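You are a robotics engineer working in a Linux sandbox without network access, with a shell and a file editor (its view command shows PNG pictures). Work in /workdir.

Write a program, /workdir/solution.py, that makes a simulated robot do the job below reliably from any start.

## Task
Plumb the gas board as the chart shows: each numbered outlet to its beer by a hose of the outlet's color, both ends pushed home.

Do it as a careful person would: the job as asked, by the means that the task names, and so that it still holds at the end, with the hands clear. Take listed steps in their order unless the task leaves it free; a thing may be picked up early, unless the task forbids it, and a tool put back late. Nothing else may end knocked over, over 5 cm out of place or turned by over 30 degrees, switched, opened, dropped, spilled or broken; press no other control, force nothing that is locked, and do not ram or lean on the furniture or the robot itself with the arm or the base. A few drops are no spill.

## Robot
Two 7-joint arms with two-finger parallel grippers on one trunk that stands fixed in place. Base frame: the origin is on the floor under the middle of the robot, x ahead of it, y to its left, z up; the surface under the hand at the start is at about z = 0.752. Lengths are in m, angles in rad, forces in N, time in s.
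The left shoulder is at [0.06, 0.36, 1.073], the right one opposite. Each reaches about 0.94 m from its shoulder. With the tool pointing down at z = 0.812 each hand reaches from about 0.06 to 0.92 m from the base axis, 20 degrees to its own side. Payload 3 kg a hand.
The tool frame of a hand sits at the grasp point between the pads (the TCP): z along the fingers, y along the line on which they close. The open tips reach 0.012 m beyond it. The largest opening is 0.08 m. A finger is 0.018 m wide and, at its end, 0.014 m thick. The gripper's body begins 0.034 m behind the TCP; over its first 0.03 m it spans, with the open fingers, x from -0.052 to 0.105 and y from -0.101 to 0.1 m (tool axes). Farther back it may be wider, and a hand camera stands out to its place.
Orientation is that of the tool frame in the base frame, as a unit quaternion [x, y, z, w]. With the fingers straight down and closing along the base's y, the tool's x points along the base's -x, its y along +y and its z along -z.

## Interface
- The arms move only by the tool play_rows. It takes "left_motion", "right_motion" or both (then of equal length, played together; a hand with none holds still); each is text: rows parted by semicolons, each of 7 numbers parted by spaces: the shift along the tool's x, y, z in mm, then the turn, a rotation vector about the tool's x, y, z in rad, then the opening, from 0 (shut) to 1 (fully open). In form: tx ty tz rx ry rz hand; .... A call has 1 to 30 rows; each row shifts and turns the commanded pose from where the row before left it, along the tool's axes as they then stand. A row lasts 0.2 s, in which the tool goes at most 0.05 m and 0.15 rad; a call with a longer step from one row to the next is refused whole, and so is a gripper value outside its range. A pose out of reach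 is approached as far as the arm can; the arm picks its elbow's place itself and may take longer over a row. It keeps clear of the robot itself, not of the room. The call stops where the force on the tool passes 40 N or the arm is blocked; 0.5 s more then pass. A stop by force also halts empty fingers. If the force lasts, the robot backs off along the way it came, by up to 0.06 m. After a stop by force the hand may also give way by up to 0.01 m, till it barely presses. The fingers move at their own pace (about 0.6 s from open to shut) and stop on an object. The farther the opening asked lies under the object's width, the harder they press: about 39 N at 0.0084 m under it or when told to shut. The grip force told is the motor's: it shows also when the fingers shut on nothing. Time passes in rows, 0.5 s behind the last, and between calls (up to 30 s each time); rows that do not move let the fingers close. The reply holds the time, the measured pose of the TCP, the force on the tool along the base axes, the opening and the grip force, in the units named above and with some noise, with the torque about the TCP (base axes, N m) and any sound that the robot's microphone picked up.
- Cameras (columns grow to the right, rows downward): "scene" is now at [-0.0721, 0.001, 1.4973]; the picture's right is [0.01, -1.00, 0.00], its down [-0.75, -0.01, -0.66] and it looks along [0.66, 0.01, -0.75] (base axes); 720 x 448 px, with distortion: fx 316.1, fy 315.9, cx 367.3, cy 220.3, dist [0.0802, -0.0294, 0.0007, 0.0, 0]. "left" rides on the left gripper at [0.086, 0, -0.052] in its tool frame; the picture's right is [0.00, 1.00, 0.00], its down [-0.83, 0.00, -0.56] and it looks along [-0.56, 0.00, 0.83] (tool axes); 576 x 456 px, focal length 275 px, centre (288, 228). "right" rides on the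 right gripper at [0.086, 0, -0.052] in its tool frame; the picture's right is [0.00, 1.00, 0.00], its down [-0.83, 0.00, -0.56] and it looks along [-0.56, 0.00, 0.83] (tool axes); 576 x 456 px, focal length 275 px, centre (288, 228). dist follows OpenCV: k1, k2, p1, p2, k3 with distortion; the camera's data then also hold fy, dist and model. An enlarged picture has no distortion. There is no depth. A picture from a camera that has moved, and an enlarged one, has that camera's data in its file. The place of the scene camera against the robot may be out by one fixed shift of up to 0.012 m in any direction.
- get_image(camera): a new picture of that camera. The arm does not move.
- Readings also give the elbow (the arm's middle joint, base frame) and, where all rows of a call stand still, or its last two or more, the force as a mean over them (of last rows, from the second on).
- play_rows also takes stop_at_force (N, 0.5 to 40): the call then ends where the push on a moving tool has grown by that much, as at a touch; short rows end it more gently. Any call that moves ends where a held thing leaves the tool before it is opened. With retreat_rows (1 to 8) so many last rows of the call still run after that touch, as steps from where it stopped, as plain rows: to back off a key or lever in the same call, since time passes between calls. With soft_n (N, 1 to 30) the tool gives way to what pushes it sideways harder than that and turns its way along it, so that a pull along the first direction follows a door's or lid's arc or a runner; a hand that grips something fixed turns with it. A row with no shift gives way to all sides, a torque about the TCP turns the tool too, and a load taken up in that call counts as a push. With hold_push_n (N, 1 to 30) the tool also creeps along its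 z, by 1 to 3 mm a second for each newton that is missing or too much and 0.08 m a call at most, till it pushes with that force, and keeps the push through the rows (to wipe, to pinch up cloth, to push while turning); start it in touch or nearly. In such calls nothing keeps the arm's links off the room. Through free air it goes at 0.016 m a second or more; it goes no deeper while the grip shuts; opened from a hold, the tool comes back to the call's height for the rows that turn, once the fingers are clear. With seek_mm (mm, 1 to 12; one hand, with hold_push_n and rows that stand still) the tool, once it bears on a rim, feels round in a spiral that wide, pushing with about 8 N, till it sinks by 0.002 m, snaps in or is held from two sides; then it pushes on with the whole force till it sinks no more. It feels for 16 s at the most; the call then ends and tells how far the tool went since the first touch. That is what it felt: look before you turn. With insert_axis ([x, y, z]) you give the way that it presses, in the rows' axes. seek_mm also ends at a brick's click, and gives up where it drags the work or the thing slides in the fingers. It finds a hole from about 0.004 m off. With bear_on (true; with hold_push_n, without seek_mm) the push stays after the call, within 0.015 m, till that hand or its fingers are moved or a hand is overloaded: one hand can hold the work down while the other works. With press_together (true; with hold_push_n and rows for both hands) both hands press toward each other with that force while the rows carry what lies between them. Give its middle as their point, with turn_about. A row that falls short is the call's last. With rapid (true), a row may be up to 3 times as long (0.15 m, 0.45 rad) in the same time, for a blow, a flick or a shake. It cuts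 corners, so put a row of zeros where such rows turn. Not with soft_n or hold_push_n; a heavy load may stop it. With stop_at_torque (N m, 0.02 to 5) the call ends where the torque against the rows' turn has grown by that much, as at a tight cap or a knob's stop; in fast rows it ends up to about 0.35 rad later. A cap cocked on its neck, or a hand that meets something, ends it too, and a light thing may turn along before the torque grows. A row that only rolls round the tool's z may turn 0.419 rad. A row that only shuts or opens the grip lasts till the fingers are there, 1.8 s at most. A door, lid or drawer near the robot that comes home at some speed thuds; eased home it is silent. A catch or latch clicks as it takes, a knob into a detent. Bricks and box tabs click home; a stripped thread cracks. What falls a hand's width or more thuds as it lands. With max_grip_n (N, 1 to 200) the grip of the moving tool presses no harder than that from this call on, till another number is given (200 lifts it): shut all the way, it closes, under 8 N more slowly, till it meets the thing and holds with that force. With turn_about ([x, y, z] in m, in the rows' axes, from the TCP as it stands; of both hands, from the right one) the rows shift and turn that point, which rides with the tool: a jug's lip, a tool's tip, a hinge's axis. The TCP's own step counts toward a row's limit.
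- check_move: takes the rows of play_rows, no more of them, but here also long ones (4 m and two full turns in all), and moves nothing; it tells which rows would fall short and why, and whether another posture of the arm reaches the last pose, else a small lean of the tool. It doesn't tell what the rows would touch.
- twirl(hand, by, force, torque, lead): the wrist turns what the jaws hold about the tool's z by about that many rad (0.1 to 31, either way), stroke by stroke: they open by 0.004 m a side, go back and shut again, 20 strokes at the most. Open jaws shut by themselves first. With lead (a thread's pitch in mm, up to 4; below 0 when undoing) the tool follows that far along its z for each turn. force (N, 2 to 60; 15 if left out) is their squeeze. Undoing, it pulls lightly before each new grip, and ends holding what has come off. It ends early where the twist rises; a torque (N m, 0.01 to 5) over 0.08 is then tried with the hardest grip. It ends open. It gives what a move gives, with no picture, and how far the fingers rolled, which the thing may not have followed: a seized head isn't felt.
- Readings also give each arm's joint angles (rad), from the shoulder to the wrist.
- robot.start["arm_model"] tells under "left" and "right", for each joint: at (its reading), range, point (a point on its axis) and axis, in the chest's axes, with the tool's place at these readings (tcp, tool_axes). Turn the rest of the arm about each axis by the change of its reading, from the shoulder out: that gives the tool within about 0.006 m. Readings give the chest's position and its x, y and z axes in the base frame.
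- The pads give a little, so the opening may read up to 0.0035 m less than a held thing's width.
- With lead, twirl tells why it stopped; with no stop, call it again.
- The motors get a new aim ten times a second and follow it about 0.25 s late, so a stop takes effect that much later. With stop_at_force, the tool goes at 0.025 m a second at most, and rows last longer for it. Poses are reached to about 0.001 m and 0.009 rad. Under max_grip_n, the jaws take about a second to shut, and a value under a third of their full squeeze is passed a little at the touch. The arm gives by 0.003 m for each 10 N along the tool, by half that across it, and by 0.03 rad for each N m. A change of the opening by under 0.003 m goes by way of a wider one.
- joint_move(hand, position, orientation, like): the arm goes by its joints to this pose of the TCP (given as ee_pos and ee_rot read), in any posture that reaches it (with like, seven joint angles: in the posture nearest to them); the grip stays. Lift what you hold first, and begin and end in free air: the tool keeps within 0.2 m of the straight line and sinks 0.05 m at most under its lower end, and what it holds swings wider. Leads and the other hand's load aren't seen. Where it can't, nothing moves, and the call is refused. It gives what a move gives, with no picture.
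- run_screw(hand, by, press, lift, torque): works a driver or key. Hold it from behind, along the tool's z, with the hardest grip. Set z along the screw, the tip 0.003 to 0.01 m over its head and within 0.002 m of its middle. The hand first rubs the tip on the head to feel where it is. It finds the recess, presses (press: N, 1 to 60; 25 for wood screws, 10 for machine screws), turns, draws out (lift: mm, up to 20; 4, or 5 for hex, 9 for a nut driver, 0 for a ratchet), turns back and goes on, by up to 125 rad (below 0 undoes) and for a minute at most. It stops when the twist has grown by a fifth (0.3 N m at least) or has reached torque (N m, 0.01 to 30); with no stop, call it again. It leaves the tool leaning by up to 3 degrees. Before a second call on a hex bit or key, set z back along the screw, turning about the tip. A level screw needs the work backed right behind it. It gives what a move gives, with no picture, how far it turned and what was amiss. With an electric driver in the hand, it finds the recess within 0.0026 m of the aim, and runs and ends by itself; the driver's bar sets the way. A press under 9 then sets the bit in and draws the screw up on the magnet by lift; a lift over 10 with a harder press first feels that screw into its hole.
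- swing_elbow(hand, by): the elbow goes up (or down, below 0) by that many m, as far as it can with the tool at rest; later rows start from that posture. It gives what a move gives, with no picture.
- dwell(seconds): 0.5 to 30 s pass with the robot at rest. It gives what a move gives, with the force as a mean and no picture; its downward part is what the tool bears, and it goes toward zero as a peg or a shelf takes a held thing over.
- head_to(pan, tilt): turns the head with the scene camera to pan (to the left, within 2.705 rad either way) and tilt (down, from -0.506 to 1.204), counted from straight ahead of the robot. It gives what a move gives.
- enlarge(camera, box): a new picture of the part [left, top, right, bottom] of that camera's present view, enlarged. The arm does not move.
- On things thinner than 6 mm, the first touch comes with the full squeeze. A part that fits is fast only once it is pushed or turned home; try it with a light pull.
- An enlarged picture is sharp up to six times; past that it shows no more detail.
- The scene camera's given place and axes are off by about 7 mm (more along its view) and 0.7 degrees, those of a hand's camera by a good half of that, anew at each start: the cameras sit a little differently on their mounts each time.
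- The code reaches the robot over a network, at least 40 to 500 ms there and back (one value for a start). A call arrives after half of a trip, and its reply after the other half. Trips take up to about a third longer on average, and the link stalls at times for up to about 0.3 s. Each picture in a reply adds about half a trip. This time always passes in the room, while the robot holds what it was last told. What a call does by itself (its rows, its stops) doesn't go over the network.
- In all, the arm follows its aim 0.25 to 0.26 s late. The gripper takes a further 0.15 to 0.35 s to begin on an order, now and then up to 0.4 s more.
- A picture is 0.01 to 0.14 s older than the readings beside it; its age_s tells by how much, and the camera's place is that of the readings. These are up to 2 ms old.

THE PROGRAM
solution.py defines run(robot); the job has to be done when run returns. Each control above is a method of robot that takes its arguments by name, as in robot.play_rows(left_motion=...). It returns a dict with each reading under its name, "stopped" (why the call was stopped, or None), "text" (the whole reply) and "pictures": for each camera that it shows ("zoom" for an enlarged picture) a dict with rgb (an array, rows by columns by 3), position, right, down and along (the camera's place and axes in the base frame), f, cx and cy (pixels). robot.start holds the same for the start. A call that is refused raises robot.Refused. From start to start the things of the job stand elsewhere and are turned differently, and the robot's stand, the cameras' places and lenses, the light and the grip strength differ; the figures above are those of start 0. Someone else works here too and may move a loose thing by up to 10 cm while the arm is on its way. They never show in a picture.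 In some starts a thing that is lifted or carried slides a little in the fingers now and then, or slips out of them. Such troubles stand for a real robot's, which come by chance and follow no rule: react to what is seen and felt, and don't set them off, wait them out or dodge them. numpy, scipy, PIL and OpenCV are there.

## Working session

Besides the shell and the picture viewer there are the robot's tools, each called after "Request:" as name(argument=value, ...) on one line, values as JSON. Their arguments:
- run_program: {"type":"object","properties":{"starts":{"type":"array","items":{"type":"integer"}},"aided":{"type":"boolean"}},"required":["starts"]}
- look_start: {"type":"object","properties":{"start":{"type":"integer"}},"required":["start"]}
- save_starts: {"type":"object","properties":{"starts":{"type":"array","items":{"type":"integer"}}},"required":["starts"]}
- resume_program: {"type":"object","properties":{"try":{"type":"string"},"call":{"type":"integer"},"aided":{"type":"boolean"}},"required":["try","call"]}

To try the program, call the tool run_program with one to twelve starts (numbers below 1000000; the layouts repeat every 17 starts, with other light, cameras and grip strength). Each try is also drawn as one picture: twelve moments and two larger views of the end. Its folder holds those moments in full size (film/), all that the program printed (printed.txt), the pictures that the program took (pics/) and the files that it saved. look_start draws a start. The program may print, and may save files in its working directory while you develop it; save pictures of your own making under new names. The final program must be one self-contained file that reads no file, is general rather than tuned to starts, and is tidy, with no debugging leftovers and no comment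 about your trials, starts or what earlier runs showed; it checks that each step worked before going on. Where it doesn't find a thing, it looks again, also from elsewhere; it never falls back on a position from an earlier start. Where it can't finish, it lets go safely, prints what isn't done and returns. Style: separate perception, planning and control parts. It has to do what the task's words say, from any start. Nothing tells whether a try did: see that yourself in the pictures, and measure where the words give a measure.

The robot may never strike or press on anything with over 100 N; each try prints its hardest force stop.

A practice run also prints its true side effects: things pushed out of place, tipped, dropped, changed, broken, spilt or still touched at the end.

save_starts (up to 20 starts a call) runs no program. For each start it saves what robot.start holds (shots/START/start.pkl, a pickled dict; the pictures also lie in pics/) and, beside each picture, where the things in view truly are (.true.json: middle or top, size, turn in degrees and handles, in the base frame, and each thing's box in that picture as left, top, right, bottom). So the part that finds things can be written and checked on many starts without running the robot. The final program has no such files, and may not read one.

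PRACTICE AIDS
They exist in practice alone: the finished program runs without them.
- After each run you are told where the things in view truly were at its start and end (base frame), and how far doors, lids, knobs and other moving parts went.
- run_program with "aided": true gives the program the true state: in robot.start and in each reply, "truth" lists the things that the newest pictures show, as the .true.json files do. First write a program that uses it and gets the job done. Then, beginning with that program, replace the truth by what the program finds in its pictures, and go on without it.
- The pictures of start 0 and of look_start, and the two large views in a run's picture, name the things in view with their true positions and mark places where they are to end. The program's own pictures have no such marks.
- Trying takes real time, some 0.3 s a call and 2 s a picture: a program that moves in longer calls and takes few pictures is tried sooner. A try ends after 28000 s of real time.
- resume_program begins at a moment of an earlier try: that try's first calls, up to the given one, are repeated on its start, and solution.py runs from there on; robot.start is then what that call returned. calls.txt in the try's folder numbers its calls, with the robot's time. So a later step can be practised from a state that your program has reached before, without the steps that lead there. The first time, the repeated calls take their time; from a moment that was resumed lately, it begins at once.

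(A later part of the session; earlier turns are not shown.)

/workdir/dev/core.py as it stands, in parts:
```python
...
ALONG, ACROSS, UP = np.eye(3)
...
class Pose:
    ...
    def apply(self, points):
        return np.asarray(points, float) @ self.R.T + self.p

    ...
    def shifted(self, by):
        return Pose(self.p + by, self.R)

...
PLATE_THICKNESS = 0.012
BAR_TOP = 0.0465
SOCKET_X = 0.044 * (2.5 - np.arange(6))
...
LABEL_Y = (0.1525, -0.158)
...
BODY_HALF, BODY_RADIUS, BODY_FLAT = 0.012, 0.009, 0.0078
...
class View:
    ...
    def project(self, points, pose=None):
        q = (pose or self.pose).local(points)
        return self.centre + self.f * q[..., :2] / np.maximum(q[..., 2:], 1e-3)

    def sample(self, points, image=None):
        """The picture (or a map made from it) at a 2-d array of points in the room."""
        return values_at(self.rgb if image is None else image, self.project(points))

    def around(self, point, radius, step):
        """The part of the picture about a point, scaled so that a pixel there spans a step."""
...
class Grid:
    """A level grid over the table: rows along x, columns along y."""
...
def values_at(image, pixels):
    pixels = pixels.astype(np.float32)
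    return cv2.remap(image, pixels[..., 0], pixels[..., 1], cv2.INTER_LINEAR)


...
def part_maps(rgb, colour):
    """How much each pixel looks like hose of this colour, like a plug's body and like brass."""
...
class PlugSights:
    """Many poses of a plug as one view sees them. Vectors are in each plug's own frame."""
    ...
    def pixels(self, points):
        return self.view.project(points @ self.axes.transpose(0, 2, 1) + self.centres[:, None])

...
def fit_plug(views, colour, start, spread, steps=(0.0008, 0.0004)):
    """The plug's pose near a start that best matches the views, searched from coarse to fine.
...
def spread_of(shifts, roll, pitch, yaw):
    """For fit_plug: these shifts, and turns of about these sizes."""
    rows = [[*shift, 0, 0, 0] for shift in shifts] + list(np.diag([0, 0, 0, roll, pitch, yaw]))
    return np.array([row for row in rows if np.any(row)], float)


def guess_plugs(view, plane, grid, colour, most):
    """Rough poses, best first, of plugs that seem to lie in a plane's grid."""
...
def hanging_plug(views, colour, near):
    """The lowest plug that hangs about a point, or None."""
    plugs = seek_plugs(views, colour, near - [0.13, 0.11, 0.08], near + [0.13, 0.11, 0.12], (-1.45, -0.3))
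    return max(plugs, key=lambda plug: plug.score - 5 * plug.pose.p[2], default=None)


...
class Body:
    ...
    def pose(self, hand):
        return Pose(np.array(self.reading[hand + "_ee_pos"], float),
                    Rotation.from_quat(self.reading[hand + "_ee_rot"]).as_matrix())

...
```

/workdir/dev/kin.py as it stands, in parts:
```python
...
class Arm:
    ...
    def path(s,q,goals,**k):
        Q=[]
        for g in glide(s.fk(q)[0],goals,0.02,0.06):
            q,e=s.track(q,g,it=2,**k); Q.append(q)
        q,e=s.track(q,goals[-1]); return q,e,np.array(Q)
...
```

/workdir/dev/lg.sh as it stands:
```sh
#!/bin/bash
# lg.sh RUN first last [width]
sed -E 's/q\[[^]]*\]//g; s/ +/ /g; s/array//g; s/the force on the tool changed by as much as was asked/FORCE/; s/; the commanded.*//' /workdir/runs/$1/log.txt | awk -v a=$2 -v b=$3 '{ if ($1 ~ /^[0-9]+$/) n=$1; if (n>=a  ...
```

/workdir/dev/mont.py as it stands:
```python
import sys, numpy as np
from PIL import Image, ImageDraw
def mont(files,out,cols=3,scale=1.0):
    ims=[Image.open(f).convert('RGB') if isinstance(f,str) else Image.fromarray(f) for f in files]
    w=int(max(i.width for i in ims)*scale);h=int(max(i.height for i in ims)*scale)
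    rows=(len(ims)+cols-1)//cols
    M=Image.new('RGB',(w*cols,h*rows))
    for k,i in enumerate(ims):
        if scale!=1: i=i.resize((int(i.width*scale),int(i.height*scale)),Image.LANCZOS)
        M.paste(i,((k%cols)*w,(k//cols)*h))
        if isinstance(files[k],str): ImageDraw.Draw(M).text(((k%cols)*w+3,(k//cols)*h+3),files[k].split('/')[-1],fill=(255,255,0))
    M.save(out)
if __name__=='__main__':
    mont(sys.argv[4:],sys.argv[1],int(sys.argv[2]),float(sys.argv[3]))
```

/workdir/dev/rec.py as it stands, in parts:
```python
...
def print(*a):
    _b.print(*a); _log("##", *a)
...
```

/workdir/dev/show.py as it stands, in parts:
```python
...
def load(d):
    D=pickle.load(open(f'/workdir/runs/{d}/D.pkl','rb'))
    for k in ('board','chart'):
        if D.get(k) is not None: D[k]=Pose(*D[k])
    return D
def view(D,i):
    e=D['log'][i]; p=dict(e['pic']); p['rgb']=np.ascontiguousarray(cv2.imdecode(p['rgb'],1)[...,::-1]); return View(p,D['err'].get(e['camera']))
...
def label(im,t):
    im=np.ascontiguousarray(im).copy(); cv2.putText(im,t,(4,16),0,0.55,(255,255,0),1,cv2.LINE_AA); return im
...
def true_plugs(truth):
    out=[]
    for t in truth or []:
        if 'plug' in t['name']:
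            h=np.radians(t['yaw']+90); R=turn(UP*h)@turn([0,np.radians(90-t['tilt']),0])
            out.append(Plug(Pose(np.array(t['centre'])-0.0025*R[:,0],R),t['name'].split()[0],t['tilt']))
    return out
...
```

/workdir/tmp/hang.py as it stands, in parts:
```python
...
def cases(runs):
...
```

View /workdir/tmp/m.png

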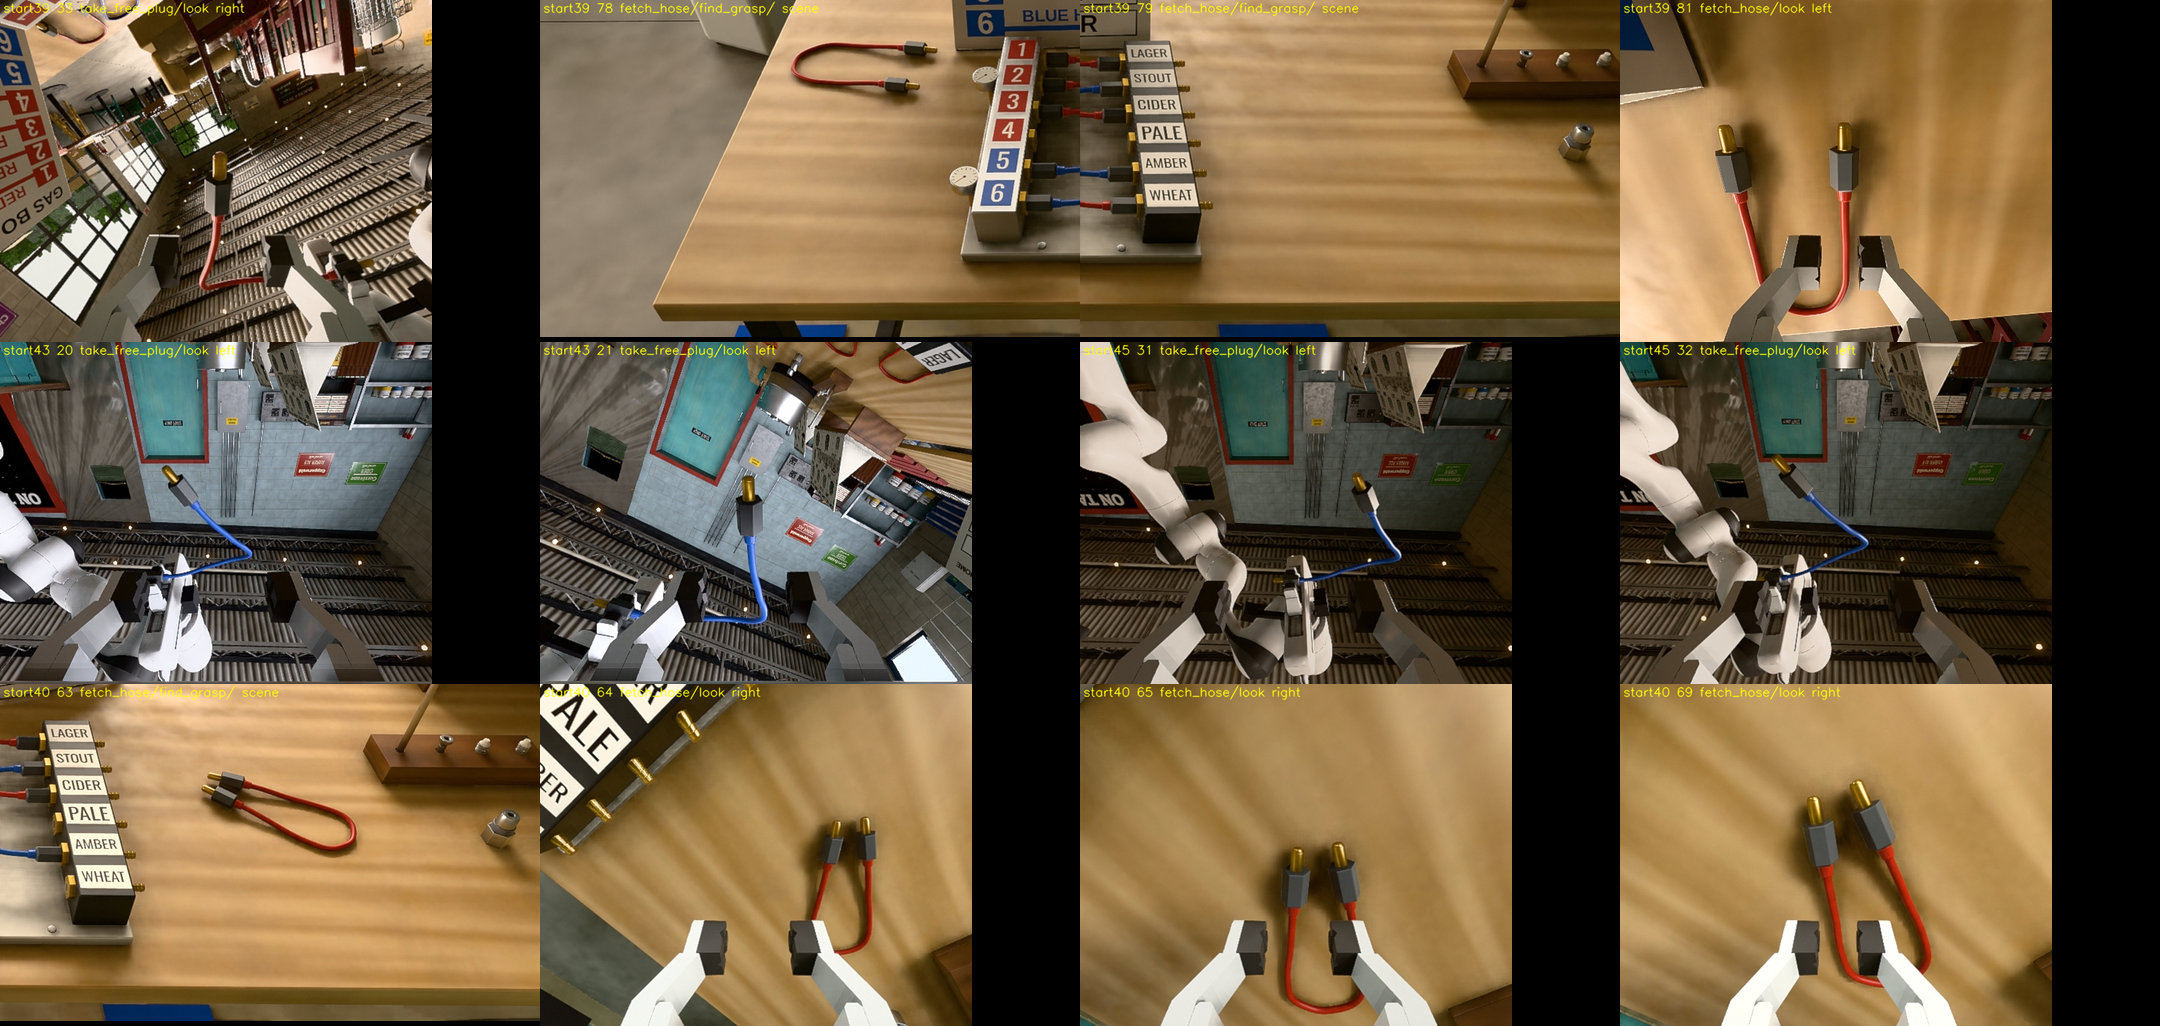

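```bash
cd /workdir; dev/lg.sh 011_start39 355 385 260; dev/lg.sh 011_start40 1 500 300 | grep -A3 "picture 62"
```

```text
 355 fetch_hose/find_grasp/look_closely/look picture 78 scene
 survey 0.3s ([], 25)
 356 fetch_hose/find_grasp/look_closely/look picture 79 scene
 survey 0.1s ([], 0)
 357 [538.0] fetch_hose/set_out/move | l [0.679 0.352 1.09 ] F[ 0.2 -0.2 -0.3] op 17.6 26.5 
 358 [540.5] fetch_hose/move | l [0.704 0.361 0.863] F[-0.3 0.4 0.3] op 17.6 26.5 
 359 fetch_hose/look picture 80 left
 360 [542.7] fetch_hose/move | l [0.773 0.351 0.798] F[-0.5 -0.3 0. ] op 17.6 26.5 
 361 fetch_hose/look picture 81 left
 refit_spot 0.0s (False, (([-0.0051, 0.0008, 0.0057]), ([0.1322, 0.9912, 0. ]), 'err [ 2.7 32.9 0.7] tilt 90/90'))
 362 [543.8] fetch_hose/settle/move | l [0.769 0.351 0.782] F[0. 0.9 0.4] op 17.6 26.5 
 363 [544.6] fetch_hose/settle/step | l [0.769 0.351 0.782] F[0.4 0.9 0.5] op 17.6 26.5 
 364 [545.6] fetch_hose/settle/step | l [0.768 0.352 0.782] F[0.2 0.4 0. ] op 17.6 26.5 
 365 [548.0] fetch_hose | l [0.767 0.352 0.763] F[0.6 0.1 0. ] op 17.6 26.5 
 366 [549.9] fetch_hose | l [0.768 0.352 0.759] F[ 0.4 -0.2 0.5] op 17.6 26.5 
 367 [551.1] fetch_hose/set_grip/hold_still | l [0.769 0.352 0.762] F[-0.6 0.8 3.2] op 0.1 26.5 
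 368 [552.8] fetch_hose/set_grip/hold_still | l [0.769 0.352 0.763] F[0.5 0.7 1.8] op 17.8 26.5 
## Setback: the fingers didn't close on the hose
 369 [555.2] fetch_hose/find_grasp/park | l [0.7 0.353 1.027] F[0.1 0. 0.7] op 18.1 26.5 
 370 [558.3] fetch_hose/find_grasp/park/swing | l [0.36 0.55 1.05] F[ 0.1 -0.4 0. ] op 18.1 26.5 
 371 fetch_hose/find_grasp/look_closely/look picture 82 scene
 survey 0.2s ([], 25)
 372 fetch_hose/find_grasp/look_closely/look picture 83 scene
 survey 0.1s ([], 0)
 373 [562.5] fetch_hose/set_out/move | l [0.68 0.372 1.089] F[-0.1 -0.3 -0.6] op 18.1 26.5 
 374 [565.0] fetch_hose/move | l [0.697 0.374 0.865] F[ 0. 0.6 -0.7] op 18.1 26.5 
 375 fetch_hose/look picture 84 left
 376 [567.1] fetch_hose/move | l [0.767 0.372 0.799] F[-0.2 0.2 0.5] op 18.1 26.5 
 377 fetch_hose/look picture 85 left
 refit_spot 0.0s (False, (([-0.0031, 0.0002, 0.0036]), ([0.176 , 0.9844, 0. ]), 'err [ 9.6 53. -1.4] tilt 90/90'))
 378 [568.9] fetch_hose/settle/move | l [0.764 0.371 0.779] F[ 0.7 -0.4 -0.2] op 18.1 26.5 
 379 [569.8] fetch_hose/settle/step | l [0.763 0.372 0.779] F[0.2 1. 0.8] op 18.1 26.5 
 380 [572.1] fetch_hose | l [0.763 0.371 0.761] F[ 0.6 -0.2 0.4] op 18.1 26.5 
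 381 [573.9] fetch_hose | l [0.763 0.372 0.758] F[-0.2 -0.4 -0.1] op 18.1 26.5 
 382 [575.1] fetch_hose/set_grip/hold_still | l [0.762 0.372 0.758] F[0.1 0.1 0.3] op 5.0 26.5 
 383 [579.0] fetch_hose/move | l [0.68 0.371 1.09 ] F[ 0.2 -0.7 -0.3] op 4.9 26.5 
 384 [582.5] take_free_plug/set_out/move | l [0.583 0.07 1.192] F[ 0.5 0.9 -0.1] op 4.9 26.5 
 385 [585.9] take_free_plug/set_out/swing | r [ 0.63 -0.19 1.067] F[ 0.9 -0.9 -0.7] op 4.9 26.5 
 275 fetch_hose/find_grasp/look_closely/look picture 62 scene
 survey 0.2s ([], 26)
 276 fetch_hose/find_grasp/look_closely/look picture 63 scene
 survey 0.2s ([('r', [0.717, -0.417], 0)], 28)
```

```bash
cd /workdir; cat > tmp/hang3.py <<'EOF'
import sys,time,glob; sys.path.insert(0,'/workdir/tmp')
from hang import *
for r,i,vs,near,way,tr in cases([d.split('/')[-1] for d in sorted(glob.glob('runs/011_*'))]):
    D=load(r); out=[]
    for col in ('red','blue'):
        p=hanging_plug(vs,col,near)
        if p: out.append(p)
    if not out: print(r,i,'NONE',[(np.round(t['centre']-near,3)) for t in tr]); continue
    p=out[0]; s=''
    if D['log'][i+2]['tag']=='take_free_plug/look':
        v3=view(D,i+2)
        q=fit_plug([vs[-1],v3],p.colour,p.pose,spread_of(np.eye(3)*0.002,0.3,0.1,0.1))
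        q1=fit_plug([v3],p.colour,p.pose,spread_of(np.eye(3)*0.002,0.3,0.1,0.1))
        s=f"{q.score:.2f} {np.round(1000*(q.pose.p-p.pose.p),1)} single {q1.score:.2f} {np.round(1000*(q1.pose.p-p.pose.p),1)}"
        if q.score>0.7 and p.score>0.7: continue
    print(r,i,len(out),round(p.score,2),s)
EOF
python3 tmp/hang3.py
```

```text
011_start38 31 1 0.8 0.68 [ 0.3  0.5 -0.4] single 0.93 [2.3 5.6 0.2]
011_start39 31 1 0.76 0.58 [-0.6 -0.8 -1.5] single 0.92 [0.9 3.1 0. ]
011_start39 86 NONE [array([-0.093,  0.003,  0.167]), array([-0.018, -0.005, -0.006])]
011_start41 55 1 0.73 0.69 [-0.6  0.3  0.7] single 0.71 [-0.4  0.2  0.3]
011_start41 67 1 0.69 0.78 [0.4 1.5 1.5] single 0.85 [1.5 3.5 2.5]
011_start43 19 1 0.99 0.16 [ 0.6  2.5 -1. ] single 0.86 [ -4.   -7.2 -11.9]
011_start44 31 1 0.7 0.67 [ 0.5 -1.8 -1.4] single 0.90 [2.3 2.  0.7]
011_start44 77 1 0.69 0.69 [ 0.1 -0.3 -0.1] single 0.92 [0.6 0.5 0.3]
011_start45 31 NONE []
011_start46 79 1 0.74 0.69 [-0.5 -1.2  0.3] single 0.99 [-0.5 -1.7  0.3]
```

```bash
cd /workdir; cat > tmp/surv.py <<'EOF'
import sys,time,glob; sys.path.insert(0,'/workdir/dev')
from show import *
import core
for d in sorted(glob.glob('runs/01[01]_*')):
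    r=d.split('/')[-1]; D=load(r); B=D['board']; out=[]
    for i in (1,2,6):
        v=view(D,i); pts=np.array([[B.apply([x+dx,LABEL_Y[1]+dy,BAR_TOP]) for dx in np.linspace(-.013,.013,9) for dy in np.linspace(-.02,.02,9)] for x in SOCKET_X])
        c=v.sample(pts).reshape(-1,3); c=c[c.sum(1)>np.percentile(c.sum(1),50)]
        out.append((D['log'][i]['camera'],np.median(c,0).astype(int).tolist() if len(c) else None))
    print(r,out)
D=load('011_start39'); v=view(D,78); B=D['board']; T=B.shifted(-UP*PLATE_THICKNESS)
g=guess_plugs(v,T.shifted(UP*BODY_FLAT),Grid((-0.26,0.15),(0.32,0.62),0.002),'red',10)
print([(x.p,fit_plug([v],'red',x,spread_of(np.eye(3)[:2]*0.003,0.1,0,0.2),(0.0007,)).score) for x in g])
p=v.around(np.array([0.8,0.33,0.748]),0.07,0.0004)
mont([p.rgb,(part_maps(p.rgb,'red')*255).astype(np.uint8)],'tmp/m.png',2,1.5)
print(v.sample(np.array([[[0.766,0.325,0.755],[0.833,0.316,0.755],[0.76,0.325,0.748]]])))
EOF
python3 tmp/surv.py
```

```text
010_start16 [('scene', [207, 205, 194]), ('scene', [206, 202, 190]), ('left', [145, 138, 126])]
010_start2 [('scene', [183, 182, 183]), ('scene', [194, 191, 191]), ('left', [136, 139, 140])]
010_start8 [('scene', [177, 165, 151]), ('scene', [189, 175, 160]), ('left', [160, 147, 132])]
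011_start34 [('scene', [241, 232, 210]), ('scene', [238, 226, 200]), ('left', [229, 212, 187])]
011_start35 [('scene', [212, 206, 193]), ('scene', [207, 199, 185]), ('left', [153, 152, 141])]
011_start37 [('scene', [205, 188, 171]), ('scene', [227, 206, 185]), ('left', [132, 124, 115])]
011_start38 [('scene', [171, 163, 159]), ('scene', [181, 171, 166]), ('left', [150, 146, 143])]
011_start39 [('scene', [213, 199, 178]), ('scene', [225, 208, 183]), ('left', [173, 158, 137])]
011_start40 [('scene', [250, 244, 218]), ('scene', [254, 249, 219]), ('left', [210, 203, 182])]
011_start41 [('scene', [174, 179, 188]), ('scene', [178, 185, 194]), ('left', [105, 112, 117])]
011_start43 [('scene', [210, 200, 194]), ('scene', [216, 204, 195]), ('left', [182, 179, 177])]
011_start44 [('scene', [181, 176, 174]), ('scene', [191, 183, 181]), ('left', [171, 169, 170])]
011_start45 [('scene', [231, 207, 186]), ('scene', [229, 201, 178]), ('left', [174, 160, 145])]
011_start46 [('scene', [220, 212, 199]), ('scene', [218, 209, 193]), ('left', [178, 168, 153])]
011_start47 [('scene', [205, 201, 201]), ('scene', [202, 196, 194]), ('left', [138, 138, 133])]
[]
[[[138 130 119]
  [141 133 123]
  [ 42  33  15]]]
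```

View /workdir/tmp/m.png

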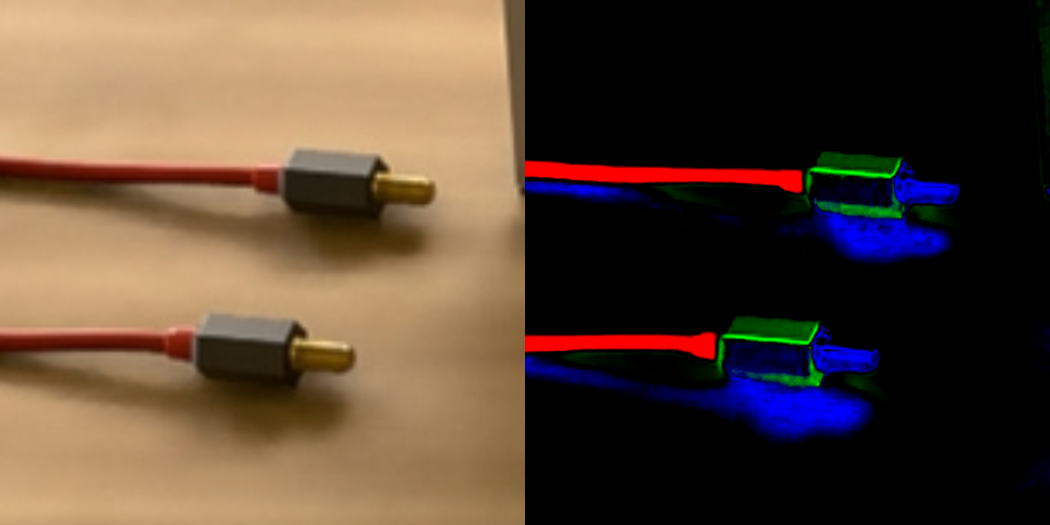

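```bash
cd /workdir; cat > tmp/stats.py <<'EOF'
import sys,time,glob; sys.path.insert(0,'/workdir/dev')
from show import *
def white(v,B):
    pts=np.array([[B.apply([x+dx,LABEL_Y[1]+dy,BAR_TOP]) for dx in np.linspace(-.013,.013,9) for dy in np.linspace(-.02,.02,9)] for x in SOCKET_X])
    c=v.sample(pts).reshape(-1,3).astype(float); return np.median(c[c.sum(1)>=np.median(c.sum(1))],0)
def gains(D):
    L=D['log']; g={}
    for cam in ('scene','left','right'):
        i=[k for k,e in enumerate(L) if e['camera']==cam][1 if cam=='scene' else 0]
        w=white(view(D,i),D['board']); g[cam]=w.mean()/w
    return g
if __name__=='__main__':
  S={k:[] for k in ('body','beside','stem','boot_red','boot_blue')}
  for d in sorted(glob.glob('runs/01[01]_*')):
    r=d.split('/')[-1]; D=load(r); g=gains(D); print(r,{k:np.round(v,2).tolist() for k,v in g.items()})
    for i,e in enumerate(D['log']):
        if not e['tag'].startswith('fetch_hose'): continue
        v=view(D,i)
        for p in true_plugs(e['truth']):
            if p.pose.p[2]>0.75 or abs(p.score-90)>3: continue
            px=v.project(p.pose.p)
            if not (40<px[0]<v.rgb.shape[1]-40 and 40<px[1]<(v.rgb.shape[0]-40 if e['camera']=='scene' else 270)): continue
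            q=fit_plug([v],p.colour,p.pose,spread_of(np.eye(3)[:2]*0.001,0.02,0,0.02),(0.0007,))
            if q.score<0.4: continue
            s=PlugSights(v,q.pose.p[None],q.pose.R[None]); im=v.rgb.astype(np.float32)*g[e['camera']].astype(np.float32)
            def at(o,A,Sd): return [values_at(im,s.pixels((x+a*s.ahead+b*s.side)[:,None]))[0,0] for x in o for a in A for b in Sd]
            mid=[s.heel*(1-t)+s.neck*t for t in (0.15,0.5,0.85)]
            S['body']+=at(mid,(0,),(-0.004,0,0.004)); S['beside']+=at(mid[1:2],(-0.005,0.005),(-0.0125,0.0125))
            S['stem']+=at([s.neck],(0.003,0.008),(-0.002,0.002)); S['boot_'+p.colour]+=at([s.heel],(-0.002,-0.005),(-0.0015,0.0015))
  pickle.dump(S,open('tmp/stats.pkl','wb'))
  ims=[]
  for k in ('body','beside','stem'):
    c=np.array(S[k])+10; top=np.maximum(c[:,0],c[:,2]); x=(c[:,0]-c[:,2])/top
    H=np.histogram2d(top,x,(64,60),((0,280),(-0.4,0.8)))[0]; im=(255*np.sqrt(H/H.max())).astype(np.uint8)
    im=cv2.resize(np.dstack([im]*3),(600,560),interpolation=0)
    for xx in (0,0.2,0.4,0.6): cv2.line(im,(int((xx+0.4)*500),0),(int((xx+0.4)*500),560),(0,120,0))
    for yy in range(50,280,50): cv2.line(im,(0,yy*2),(600,yy*2),(0,120,0))
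    ims.append(label(im,k+' x: (r-b)/top -0.4..0.8, y: top 0..280'))
  mont(ims,'tmp/m.png',3,1)
EOF
python3 tmp/stats.py
```

```text
010_start16 {'scene': [0.98, 0.99, 1.04], 'left': [0.95, 0.99, 1.07], 'right': [0.95, 0.99, 1.06]}
010_start2 {'scene': [0.99, 1.01, 1.0], 'left': [1.02, 1.0, 0.99], 'right': [1.01, 1.0, 0.99]}
010_start8 {'scene': [0.93, 1.0, 1.09], 'left': [0.92, 0.99, 1.1], 'right': [0.92, 0.98, 1.12]}
011_start34 {'scene': [0.94, 0.98, 1.08], 'left': [0.96, 0.96, 1.08], 'right': [0.95, 0.98, 1.08]}
011_start35 {'scene': [0.96, 0.99, 1.06], 'left': [0.97, 0.98, 1.04], 'right': [0.94, 1.0, 1.08]}
011_start37 {'scene': [0.92, 1.0, 1.1], 'left': [0.94, 1.0, 1.07], 'right': [0.94, 0.98, 1.08]}
011_start38 {'scene': [0.96, 1.0, 1.04], 'left': [0.98, 1.0, 1.01], 'right': [0.98, 1.0, 1.02]}
011_start39 {'scene': [0.92, 0.99, 1.1], 'left': [0.9, 0.99, 1.13], 'right': [0.91, 0.99, 1.13]}
011_start40 {'scene': [0.95, 0.97, 1.09], 'left': [0.94, 0.97, 1.1], 'right': [0.96, 0.98, 1.06]}
011_start41 {'scene': [1.04, 1.01, 0.96], 'left': [1.06, 1.0, 0.95], 'right': [1.02, 1.0, 0.98]}
011_start43 {'scene': [0.96, 1.01, 1.04], 'left': [0.98, 1.0, 1.01], 'right': [0.98, 1.0, 1.02]}
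011_start44 {'scene': [0.98, 1.01, 1.02], 'left': [0.99, 1.0, 1.01], 'right': [0.97, 1.01, 1.02]}
011_start45 {'scene': [0.9, 1.0, 1.12], 'left': [0.92, 0.99, 1.11], 'right': [0.92, 1.0, 1.1]}
011_start46 {'scene': [0.96, 0.99, 1.06], 'left': [0.93, 0.99, 1.09], 'right': [0.94, 0.99, 1.08]}
011_start47 {'scene': [0.99, 1.01, 1.01], 'left': [0.98, 0.99, 1.03], 'right': [1.01, 0.98, 1.0]}
```

View /workdir/tmp/m.png

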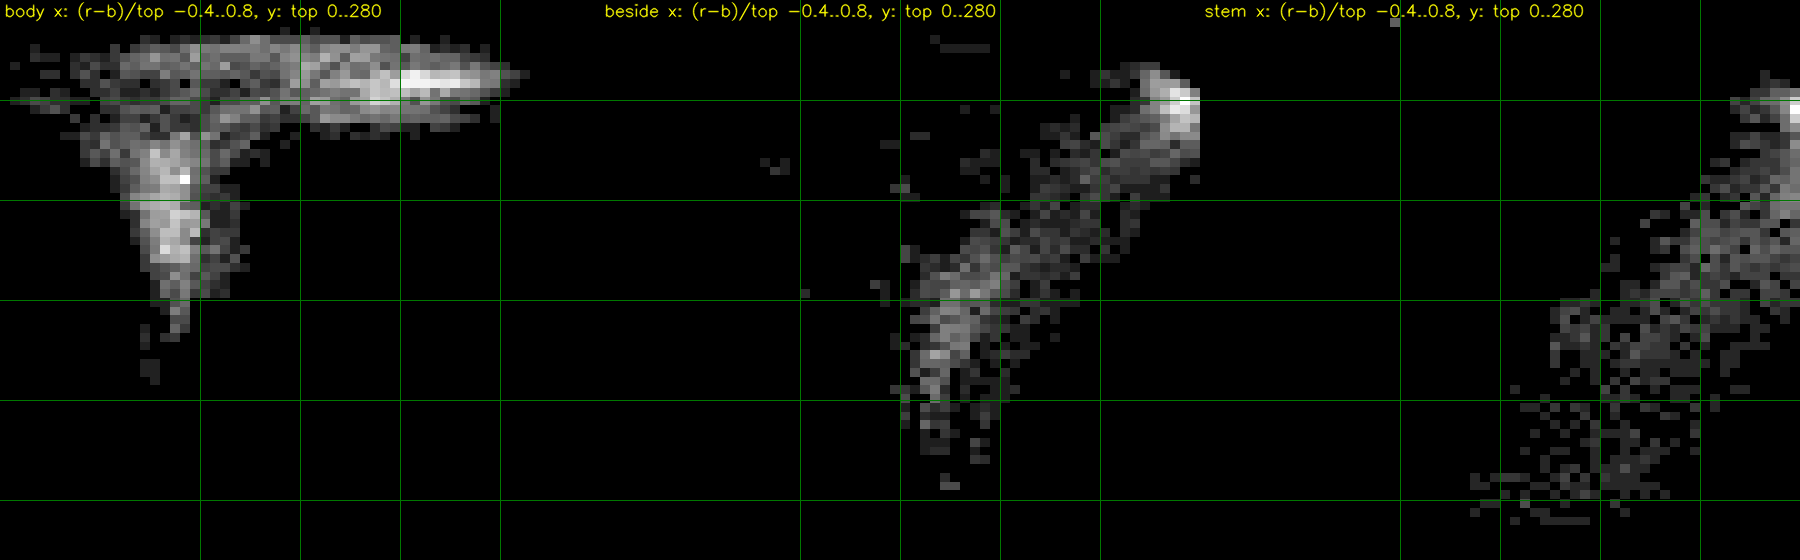

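```bash
cd /workdir/dev; wc -l p*.py; cat build.sh; cat p0_head.py p1_dims.py p2_view.py
```

```text
  108 p0_head.py
   45 p1_dims.py
  213 p2_view.py
   98 p3_chart.py
  201 p4_plug.py
  106 p4_q_hose.py
   70 p5_arm.py
  148 p6_plan.py
  143 p7_ctl.py
  278 p8_job.py
   20 pushes.py
 1430 total
#!/bin/bash
cd /workdir; cat $(LC_ALL=C ls dev/p[0-9]_*.py) > dev/core.py
if [ "$1" = final ]; then cp dev/core.py solution.py; else cat dev/core.py dev/rec.py > solution.py; fi
"""Plumb the gas board: join each numbered outlet to its beer with a hose of the outlet's colour.

One hand lifts a hose by a plug, the other takes the plug that hangs down, and each pushes its
plug home in the bar on its own side. The parts: geometry, the measures of the things,
perception, planning, control, and the job itself. Lengths are in m, angles in rad, forces in N,
all in the base frame unless said otherwise.
"""
import copy
import itertools
from dataclasses import dataclass, field

import cv2
import numpy as np
from scipy import ndimage
from scipy.optimize import least_squares, linear_sum_assignment
from scipy.spatial import cKDTree
from scipy.spatial.transform import Rotation

HANDS = ("left", "right")
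ALONG, ACROSS, UP = np.eye(3)


class Setback(Exception):
    """A step didn't work."""


# ----------------------------------------------------------------------------------------------
# Geometry
# ----------------------------------------------------------------------------------------------

def unit(v):
    v = np.asarray(v, float)
    return v / np.maximum(np.linalg.norm(v, axis=-1, keepdims=True), 1e-12)


def turn(rotvec):
    return Rotation.from_rotvec(rotvec).as_matrix()


def heading_of(v):
    return float(np.arctan2(v[1], v[0]))


@dataclass
class Pose:
    """A frame: origin p, axes in the columns of R."""
    p: np.ndarray
    R: np.ndarray

    def __matmul__(self, other):
        return Pose(self.p + self.R @ other.p, self.R @ other.R)

    def inverse(self):
        return Pose(-self.R.T @ self.p, self.R.T)

    def apply(self, points):
        return np.asarray(points, float) @ self.R.T + self.p

    def local(self, points):
        return (np.asarray(points, float) - self.p) @ self.R

    def shifted(self, by):
        return Pose(self.p + by, self.R)

    def nudged(self, shift=(0, 0, 0), rotvec=(0, 0, 0)):
        """This frame, shifted and turned along its own axes."""
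        return self @ Pose(np.asarray(shift, float), turn(rotvec))


def frame_along(position, x, z):
    """The frame with this x axis, and its z axis as near to the given one as that allows."""
    z = unit(z - x * (z @ x))
    return Pose(position, np.column_stack([x, np.cross(z, x), z]))


def tool_down(position, heading, pitch=0.0, roll=0.0):
    """Fingers down, the camera looking along the heading; pitch turns its view downward."""
    R = turn(UP * heading) @ np.diag([-1.0, 1.0, -1.0]) @ turn(ALONG * roll) @ turn(ACROSS * pitch)
    return Pose(np.asarray(position, float), R)


def turn_between(a, b):
    return Rotation.from_matrix(a.R.T @ b.R).as_rotvec()


def gap(a, b):
    """How far two poses are apart: shift and turn."""
    return np.linalg.norm(a.p - b.p), np.linalg.norm(turn_between(a, b))


def glide(tracks, stride=0.045, swing=0.14):
    """Row poses along tracks of equally many poses: straight legs, in step, easing in and out."""
    gaps = np.array([[gap(a, b) for a, b in zip(track, track[1:])] for track in tracks])
    lengths = np.maximum((gaps / [stride, swing]).max((0, 2)), 1e-6)
    ends = np.cumsum([0.0, *lengths])
    count = int(np.ceil(ends[-1])) + (2 if ends[-1] > 1 else 0)
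    speeds = np.minimum(2, np.minimum(np.arange(1, count + 1), np.arange(count, 0, -1)))
    paths = [[] for _ in tracks]
    for s in np.cumsum(speeds) / speeds.sum() * ends[-1]:
        k = min(int(np.searchsorted(ends, s, "right")), len(lengths)) - 1
        t = (s - ends[k]) / lengths[k]
        for path, (a, b) in zip(paths, (track[k:k + 2] for track in tracks)):
            path.append(Pose(a.p + t * (b.p - a.p), a.R @ turn(t * turn_between(a, b))))
    return paths


def corners(*spans):
    return np.array(list(itertools.product(*spans)), float)


# ----------------------------------------------------------------------------------------------
# Measures of the things
# ----------------------------------------------------------------------------------------------

# The board's frame lies on its plate, midway between the sockets: x along the bars, y toward the
# numbered one. Whatever differs between the bars is listed for OUTLETS, then for BEERS; the left
# hand serves the first and the right hand the second.
OUTLETS, BEERS = 0, 1
SIDE = (1.0, -1.0)
PLATE_Z = 0.752                      # about; where the search for the board begins
PLATE_THICKNESS = 0.012
BAR_TOP = 0.0465
SOCKET_X = 0.044 * (2.5 - np.arange(6))
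SOCKET_Y, SOCKET_Z = 0.125, 0.030    # the mouths
SOCKET_DEPTH = 0.015
LABEL_Y = (0.1525, -0.158)
LABEL_HALF = ((0.017, 0.015), (0.0155, 0.025))
BOARD_PARTS = {"plate": ((-0.148, 0.148), (-0.2, 0.19), (-PLATE_THICKNESS, 0)),
               "outlet bar": ((-0.134, 0.134), (0.125, 0.175), (0, BAR_TOP)),
               "far gauge": ((0.051, 0.081), (0.175, 0.204), (0, BAR_TOP)),
               "near gauge": ((-0.103, -0.073), (0.175, 0.204), (0, BAR_TOP)),
               "beer bar": ((-0.134, 0.134), (-0.185, -0.125), (0, BAR_TOP)),
               "barbs": ((-0.115, 0.115), (-0.204, -0.185), (0, 0.035))}

# The chart's frame lies in the middle of its foot: y to the left, z up along its face.
CHART_PANEL = ((0, 0.01), (-0.21, 0.21), (0, 0.30))
CHART_LEAN = np.radians(30)
ROW_Z = 0.231 - 0.04 * np.arange(6)
NUMBER_Y, NUMBER_HALF = 0.171, (0.023, 0.0165)
NAME_Y, NAME_HALF = -0.1055, (0.0885, 0.0165)
LINE_DROP = 0.0075                   # of the line from number to name, under the row's middle

# A plug's frame lies in the middle of its hexagonal body, x toward the tip, corners along y.
COLOURS = ("red", "blue")
BODY_HALF, BODY_RADIUS, BODY_FLAT = 0.012, 0.009, 0.0078
TIP_X, TIP_FLAT, STEM_RADIUS = 0.027, 0.0024, 0.0037
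BOOT_RADIUS, TUBE_RADIUS = 0.0044, 0.003

# The hand, in the tool frame.
FINGER_HALF_WIDTH, FINGER_THICKNESS, FINGER_TIP = 0.009, 0.014, 0.012
PALM = ((-0.052, 0.105), (-0.101, 0.101), (-0.2, -0.034))
CAMERA = Pose(np.array([0.086, 0.0, -0.052]),
              np.array([[0.0, -0.827, -0.562], [1.0, 0.0, 0.0], [0.0, -0.562, 0.827]]))


# ----------------------------------------------------------------------------------------------
# Perception: pictures
# ----------------------------------------------------------------------------------------------

class View:
    """A picture without distortion, and the pose of its camera (right, down, along)."""

    def __init__(self, picture, mount_error=None):
        self.rgb = picture["rgb"]
        axes = np.array([picture[k] for k in ("right", "down", "along")], float).T
        self.told = Pose(np.array(picture["position"], float),
                         Rotation.from_matrix(axes).as_matrix())
        self.pose = self.told if mount_error is None else self.told.nudged(*mount_error)
        self.f = picture["f"]
        self.centre = np.array([picture["cx"], picture["cy"]]) - 0.5

    def project(self, points, pose=None):
        q = (pose or self.pose).local(points)
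        return self.centre + self.f * q[..., :2] / np.maximum(q[..., 2:], 1e-3)

    def sample(self, points, image=None):
        """The picture (or a map made from it) at a 2-d array of points in the room."""
        return values_at(self.rgb if image is None else image, self.project(points))

    def around(self, point, radius, step):
        """The part of the picture about a point, scaled so that a pixel there spans a step."""
        part, size = copy.copy(self), int(2 * radius / step)
        part.f = self.pose.local(point)[2] / step
        scale = part.f / self.f
        shift = size / 2 - scale * self.project(point)
        part.centre = scale * self.centre + shift
        smooth = self.rgb if scale > 0.7 else cv2.blur(self.rgb, (int(0.5 / scale) * 2 + 1,) * 2)
        part.rgb = cv2.warpAffine(smooth, np.column_stack([scale * np.eye(2), shift]), (size, size),
                                  borderMode=cv2.BORDER_REPLICATE)
        return part

    def without(self, *things):
        """This view, with the things (each given by its corners) painted white."""
        rest = copy.copy(self)
        rest.rgb = np.array(self.rgb, order="C")
        for points in things:
            hull = cv2.convexHull(self.project(points).round().astype(np.int32))
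            cv2.fillConvexPoly(rest.rgb, hull, (255, 255, 255))
        return rest


class Grid:
    """A level grid over the table: rows along x, columns along y."""

    def __init__(self, low, high, step):
        self.low, self.step = np.asarray(low, float)[:2], step
        self.axes = [np.arange(a, b, step) for a, b in zip(low[:2], high[:2])]

    def points(self, z):
        x, y = np.meshgrid(*self.axes, indexing="ij")
        return np.stack([x, y, np.full_like(x, z)], -1)

    def place(self, cell):
        return self.low + self.step * np.asarray(cell, float)


def ramp(x, low, high):
    return np.clip((x - low) / (high - low), 0, 1).astype(np.float32)


def hose_colours(rgb):
    """How red and how blue each pixel is, from 0 to 1."""
    r, g, b = np.moveaxis(rgb.astype(np.float32), -1, 0) + 8
    return {"red": ramp((r - g) / r, 0.40, 0.60) * ramp((g - b) / (abs(r - b) + 1), 0.40, 0.25),
            "blue": ramp((b - r) / b, 0.25, 0.50)}


def values_at(image, pixels):
    pixels = pixels.astype(np.float32)
    return cv2.remap(image, pixels[..., 0], pixels[..., 1], cv2.INTER_LINEAR)


def climb(score, mean, scatter, counts):
    """Raise a score by rounds of random tries, each drawn from the best of the round before."""
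    random = np.random.default_rng(0)
    for count in counts:
        tried = mean + random.standard_normal((count, len(mean))) @ scatter.T
        gains = tried[np.argsort(-score(tried))[:20]] - mean
        mean = mean + gains.mean(0)
        scatter = np.linalg.cholesky(gains.T @ gains / len(gains) + 0.1 * scatter @ scatter.T)
    return mean, scatter


def box_mean(image, step, x, y, half_x, half_y):
    """At each cell of a grid's image, the mean over a box whose middle lies x, y from the cell."""
    size = [2 * round(half / step - 0.5) + 1 for half in (half_y, half_x)]
    return np.roll(cv2.blur(image, size), (-round(x / step), -round(y / step)), (0, 1))


# ----------------------------------------------------------------------------------------------
# Perception: the board, and the cameras' true places
# ----------------------------------------------------------------------------------------------

def label_strength(rgb, bar):
    """High on a bar's labels (coloured for outlets, white for beers) and low around them."""
    c = rgb.astype(np.float32) + 10
    if bar == BEERS:
        return np.sqrt(c.min(-1) / 255)
    yellow = np.clip(np.minimum(c[..., 0], c[..., 1]) - c[..., 2], 0, None)
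    return (abs(c[..., 0] - c[..., 2]) - yellow) / c.max(-1)


def label_borders(strength, step, bar, band):
    """For a label about each cell, the fall in strength across each of its four borders."""
    hx, hy = LABEL_HALF[bar]
    borders = []
    for sx, sy in ((1, 0), (-1, 0), (0, 1), (0, -1)):
        size = (band if sx else hx - 0.003, band if sy else hy - 0.003)
        inner, outer = (box_mean(strength, step, sx * (hx + d), sy * (hy + d), *size)
                        for d in (-band, band))
        borders.append(inner - outer)
    return borders


def find_board(view):
    """The board's rough frame by its two rows of labels, or None."""
    grid = Grid((-0.45, -0.7), (0.45, 0.7), 0.003)
    best, board = 0.2, None
    for heading in np.radians(np.arange(-40, 41, 2.5)):
        frame = Pose(np.array([0.7, 0.0, PLATE_Z]), turn(UP * heading))
        top, score = view.sample(frame.apply(grid.points(BAR_TOP))), 0
        for bar in (OUTLETS, BEERS):
            borders = label_borders(label_strength(top, bar), grid.step, bar, 0.003)
            label = np.mean(borders, 0) + np.minimum(borders[0], borders[1])
            label = np.sqrt(np.clip(cv2.dilate(label, np.ones((3, 3))), 0, 0.3))
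            for x in SOCKET_X:
                offset = (-round(x / grid.step), -round(LABEL_Y[bar] / grid.step))
                score = score + np.roll(label, offset, (0, 1)) / 12
        score = cv2.blur(score, (3, 3))
        cell = np.unravel_index(score.argmax(), score.shape)
        if score[cell] > best:
            best, board = score[cell], frame.nudged([*grid.place(cell), 0])
    return board


def peak(values):
    """Where a row of values is highest, to a fraction of a step; None if at either end."""
    k = int(np.argmax(values))
    if k in (0, len(values) - 1):
        return None
    before, top, after = values[k - 1:k + 2]
    return k + (before - after) / min(2 * (before + after - 2 * top), -1e-9)


def label_marks(view, board, reach):
    """The labels whose four borders show, as (middle in the board's frame, pixel)."""
    marks, step, near = [], 0.0005, 5
    for bar, (hx, hy) in enumerate(LABEL_HALF):
        rim = np.array([hx, hy]) + reach + 0.008
        grid = Grid([SOCKET_X[-1], LABEL_Y[bar]] - rim, [SOCKET_X[0], LABEL_Y[bar]] + rim, step)
        strength = label_strength(view.sample(board.apply(grid.points(BAR_TOP))), bar)
        borders = label_borders(strength, step, bar, 0.001)
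        whole, n = np.sum(borders, 0), int(reach / step)
        cells = np.round(([[x, LABEL_Y[bar]] for x in SOCKET_X] - grid.low) / step).astype(int)
        row = sum(whole[i - n:i + n + 1, j - n:j + n + 1] for i, j in cells)
        cells += np.array(np.unravel_index(row.argmax(), row.shape)) - n
        for x, (i, j) in zip(SOCKET_X, cells):
            across = [b[i - near:i + near + 1, j] for b in borders[:2]]
            across += [b[i, j - near:j + near + 1] for b in borders[2:]]
            peaks = [peak(values) for values in across]
            if None in peaks or min(values.max() for values in across) < 0.04:
                continue
            peaks = np.reshape(peaks, (2, 2)) - near
            if np.ptp(peaks, axis=1).max() * step < 0.002:
                seen = np.append(grid.place((i, j) + peaks.mean(1)), BAR_TOP)
                marks.append(([x, LABEL_Y[bar], BAR_TOP], view.project(board.apply(seen))))
    return marks


def calibrate(views, rough):
    """Fit the board's frame and each camera's mount error to the labels in all views.

    rough holds the board as each camera has it. Returns the frame, the errors, and for each
    camera how many marks agree with the fit.
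    """
    cameras = list(views)
    spread = np.array([[0.01] * 3 + [0.012] * 3 if camera == "scene" else [0.004] * 3 + [0.007] * 3
                       for camera in cameras])

    def unpack(x):
        return Pose(x[:3], turn(UP * x[3])), dict(zip(cameras, x[4:].reshape(-1, 2, 3)))

    def misses(x, found):
        frame, errors = unpack(x)
        return [view.project(frame.apply(points), view.told.nudged(*errors[camera])) - pixels
                for camera, view, points, pixels in found]

    def residuals(x, found):
        priors = np.append(x[4:] / spread.ravel(), (x[2] - PLATE_Z) / 0.0005)
        return np.concatenate([miss.ravel() for miss in misses(x, found)] + [0.25 * priors])

    x = np.concatenate([rough["left"].p, [heading_of(rough["left"].R[:, 0])], np.zeros(spread.size)])
    for reach, loss, scale in ((0.02, "soft_l1", 2.0), (0.008, "cauchy", 0.7), (0.002, "cauchy", 0.4)):
        found = []
        for camera in cameras:
            for view in views[camera]:
                view.pose = view.told.nudged(*unpack(x)[1][camera])
                marks = label_marks(view, rough[camera], reach)
                if marks:
                    found.append((camera, view, *map(np.array, zip(*marks))))
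        x = least_squares(residuals, x, args=(found,), loss=loss, f_scale=scale, x_scale=1e-3).x
        rough = dict.fromkeys(cameras, unpack(x)[0])
    agreeing = dict.fromkeys(cameras, 0)
    for (camera, *_), miss in zip(found, misses(x, found)):
        agreeing[camera] += int((np.linalg.norm(miss, axis=1) < 1.0).sum())
    return *unpack(x), agreeing
```

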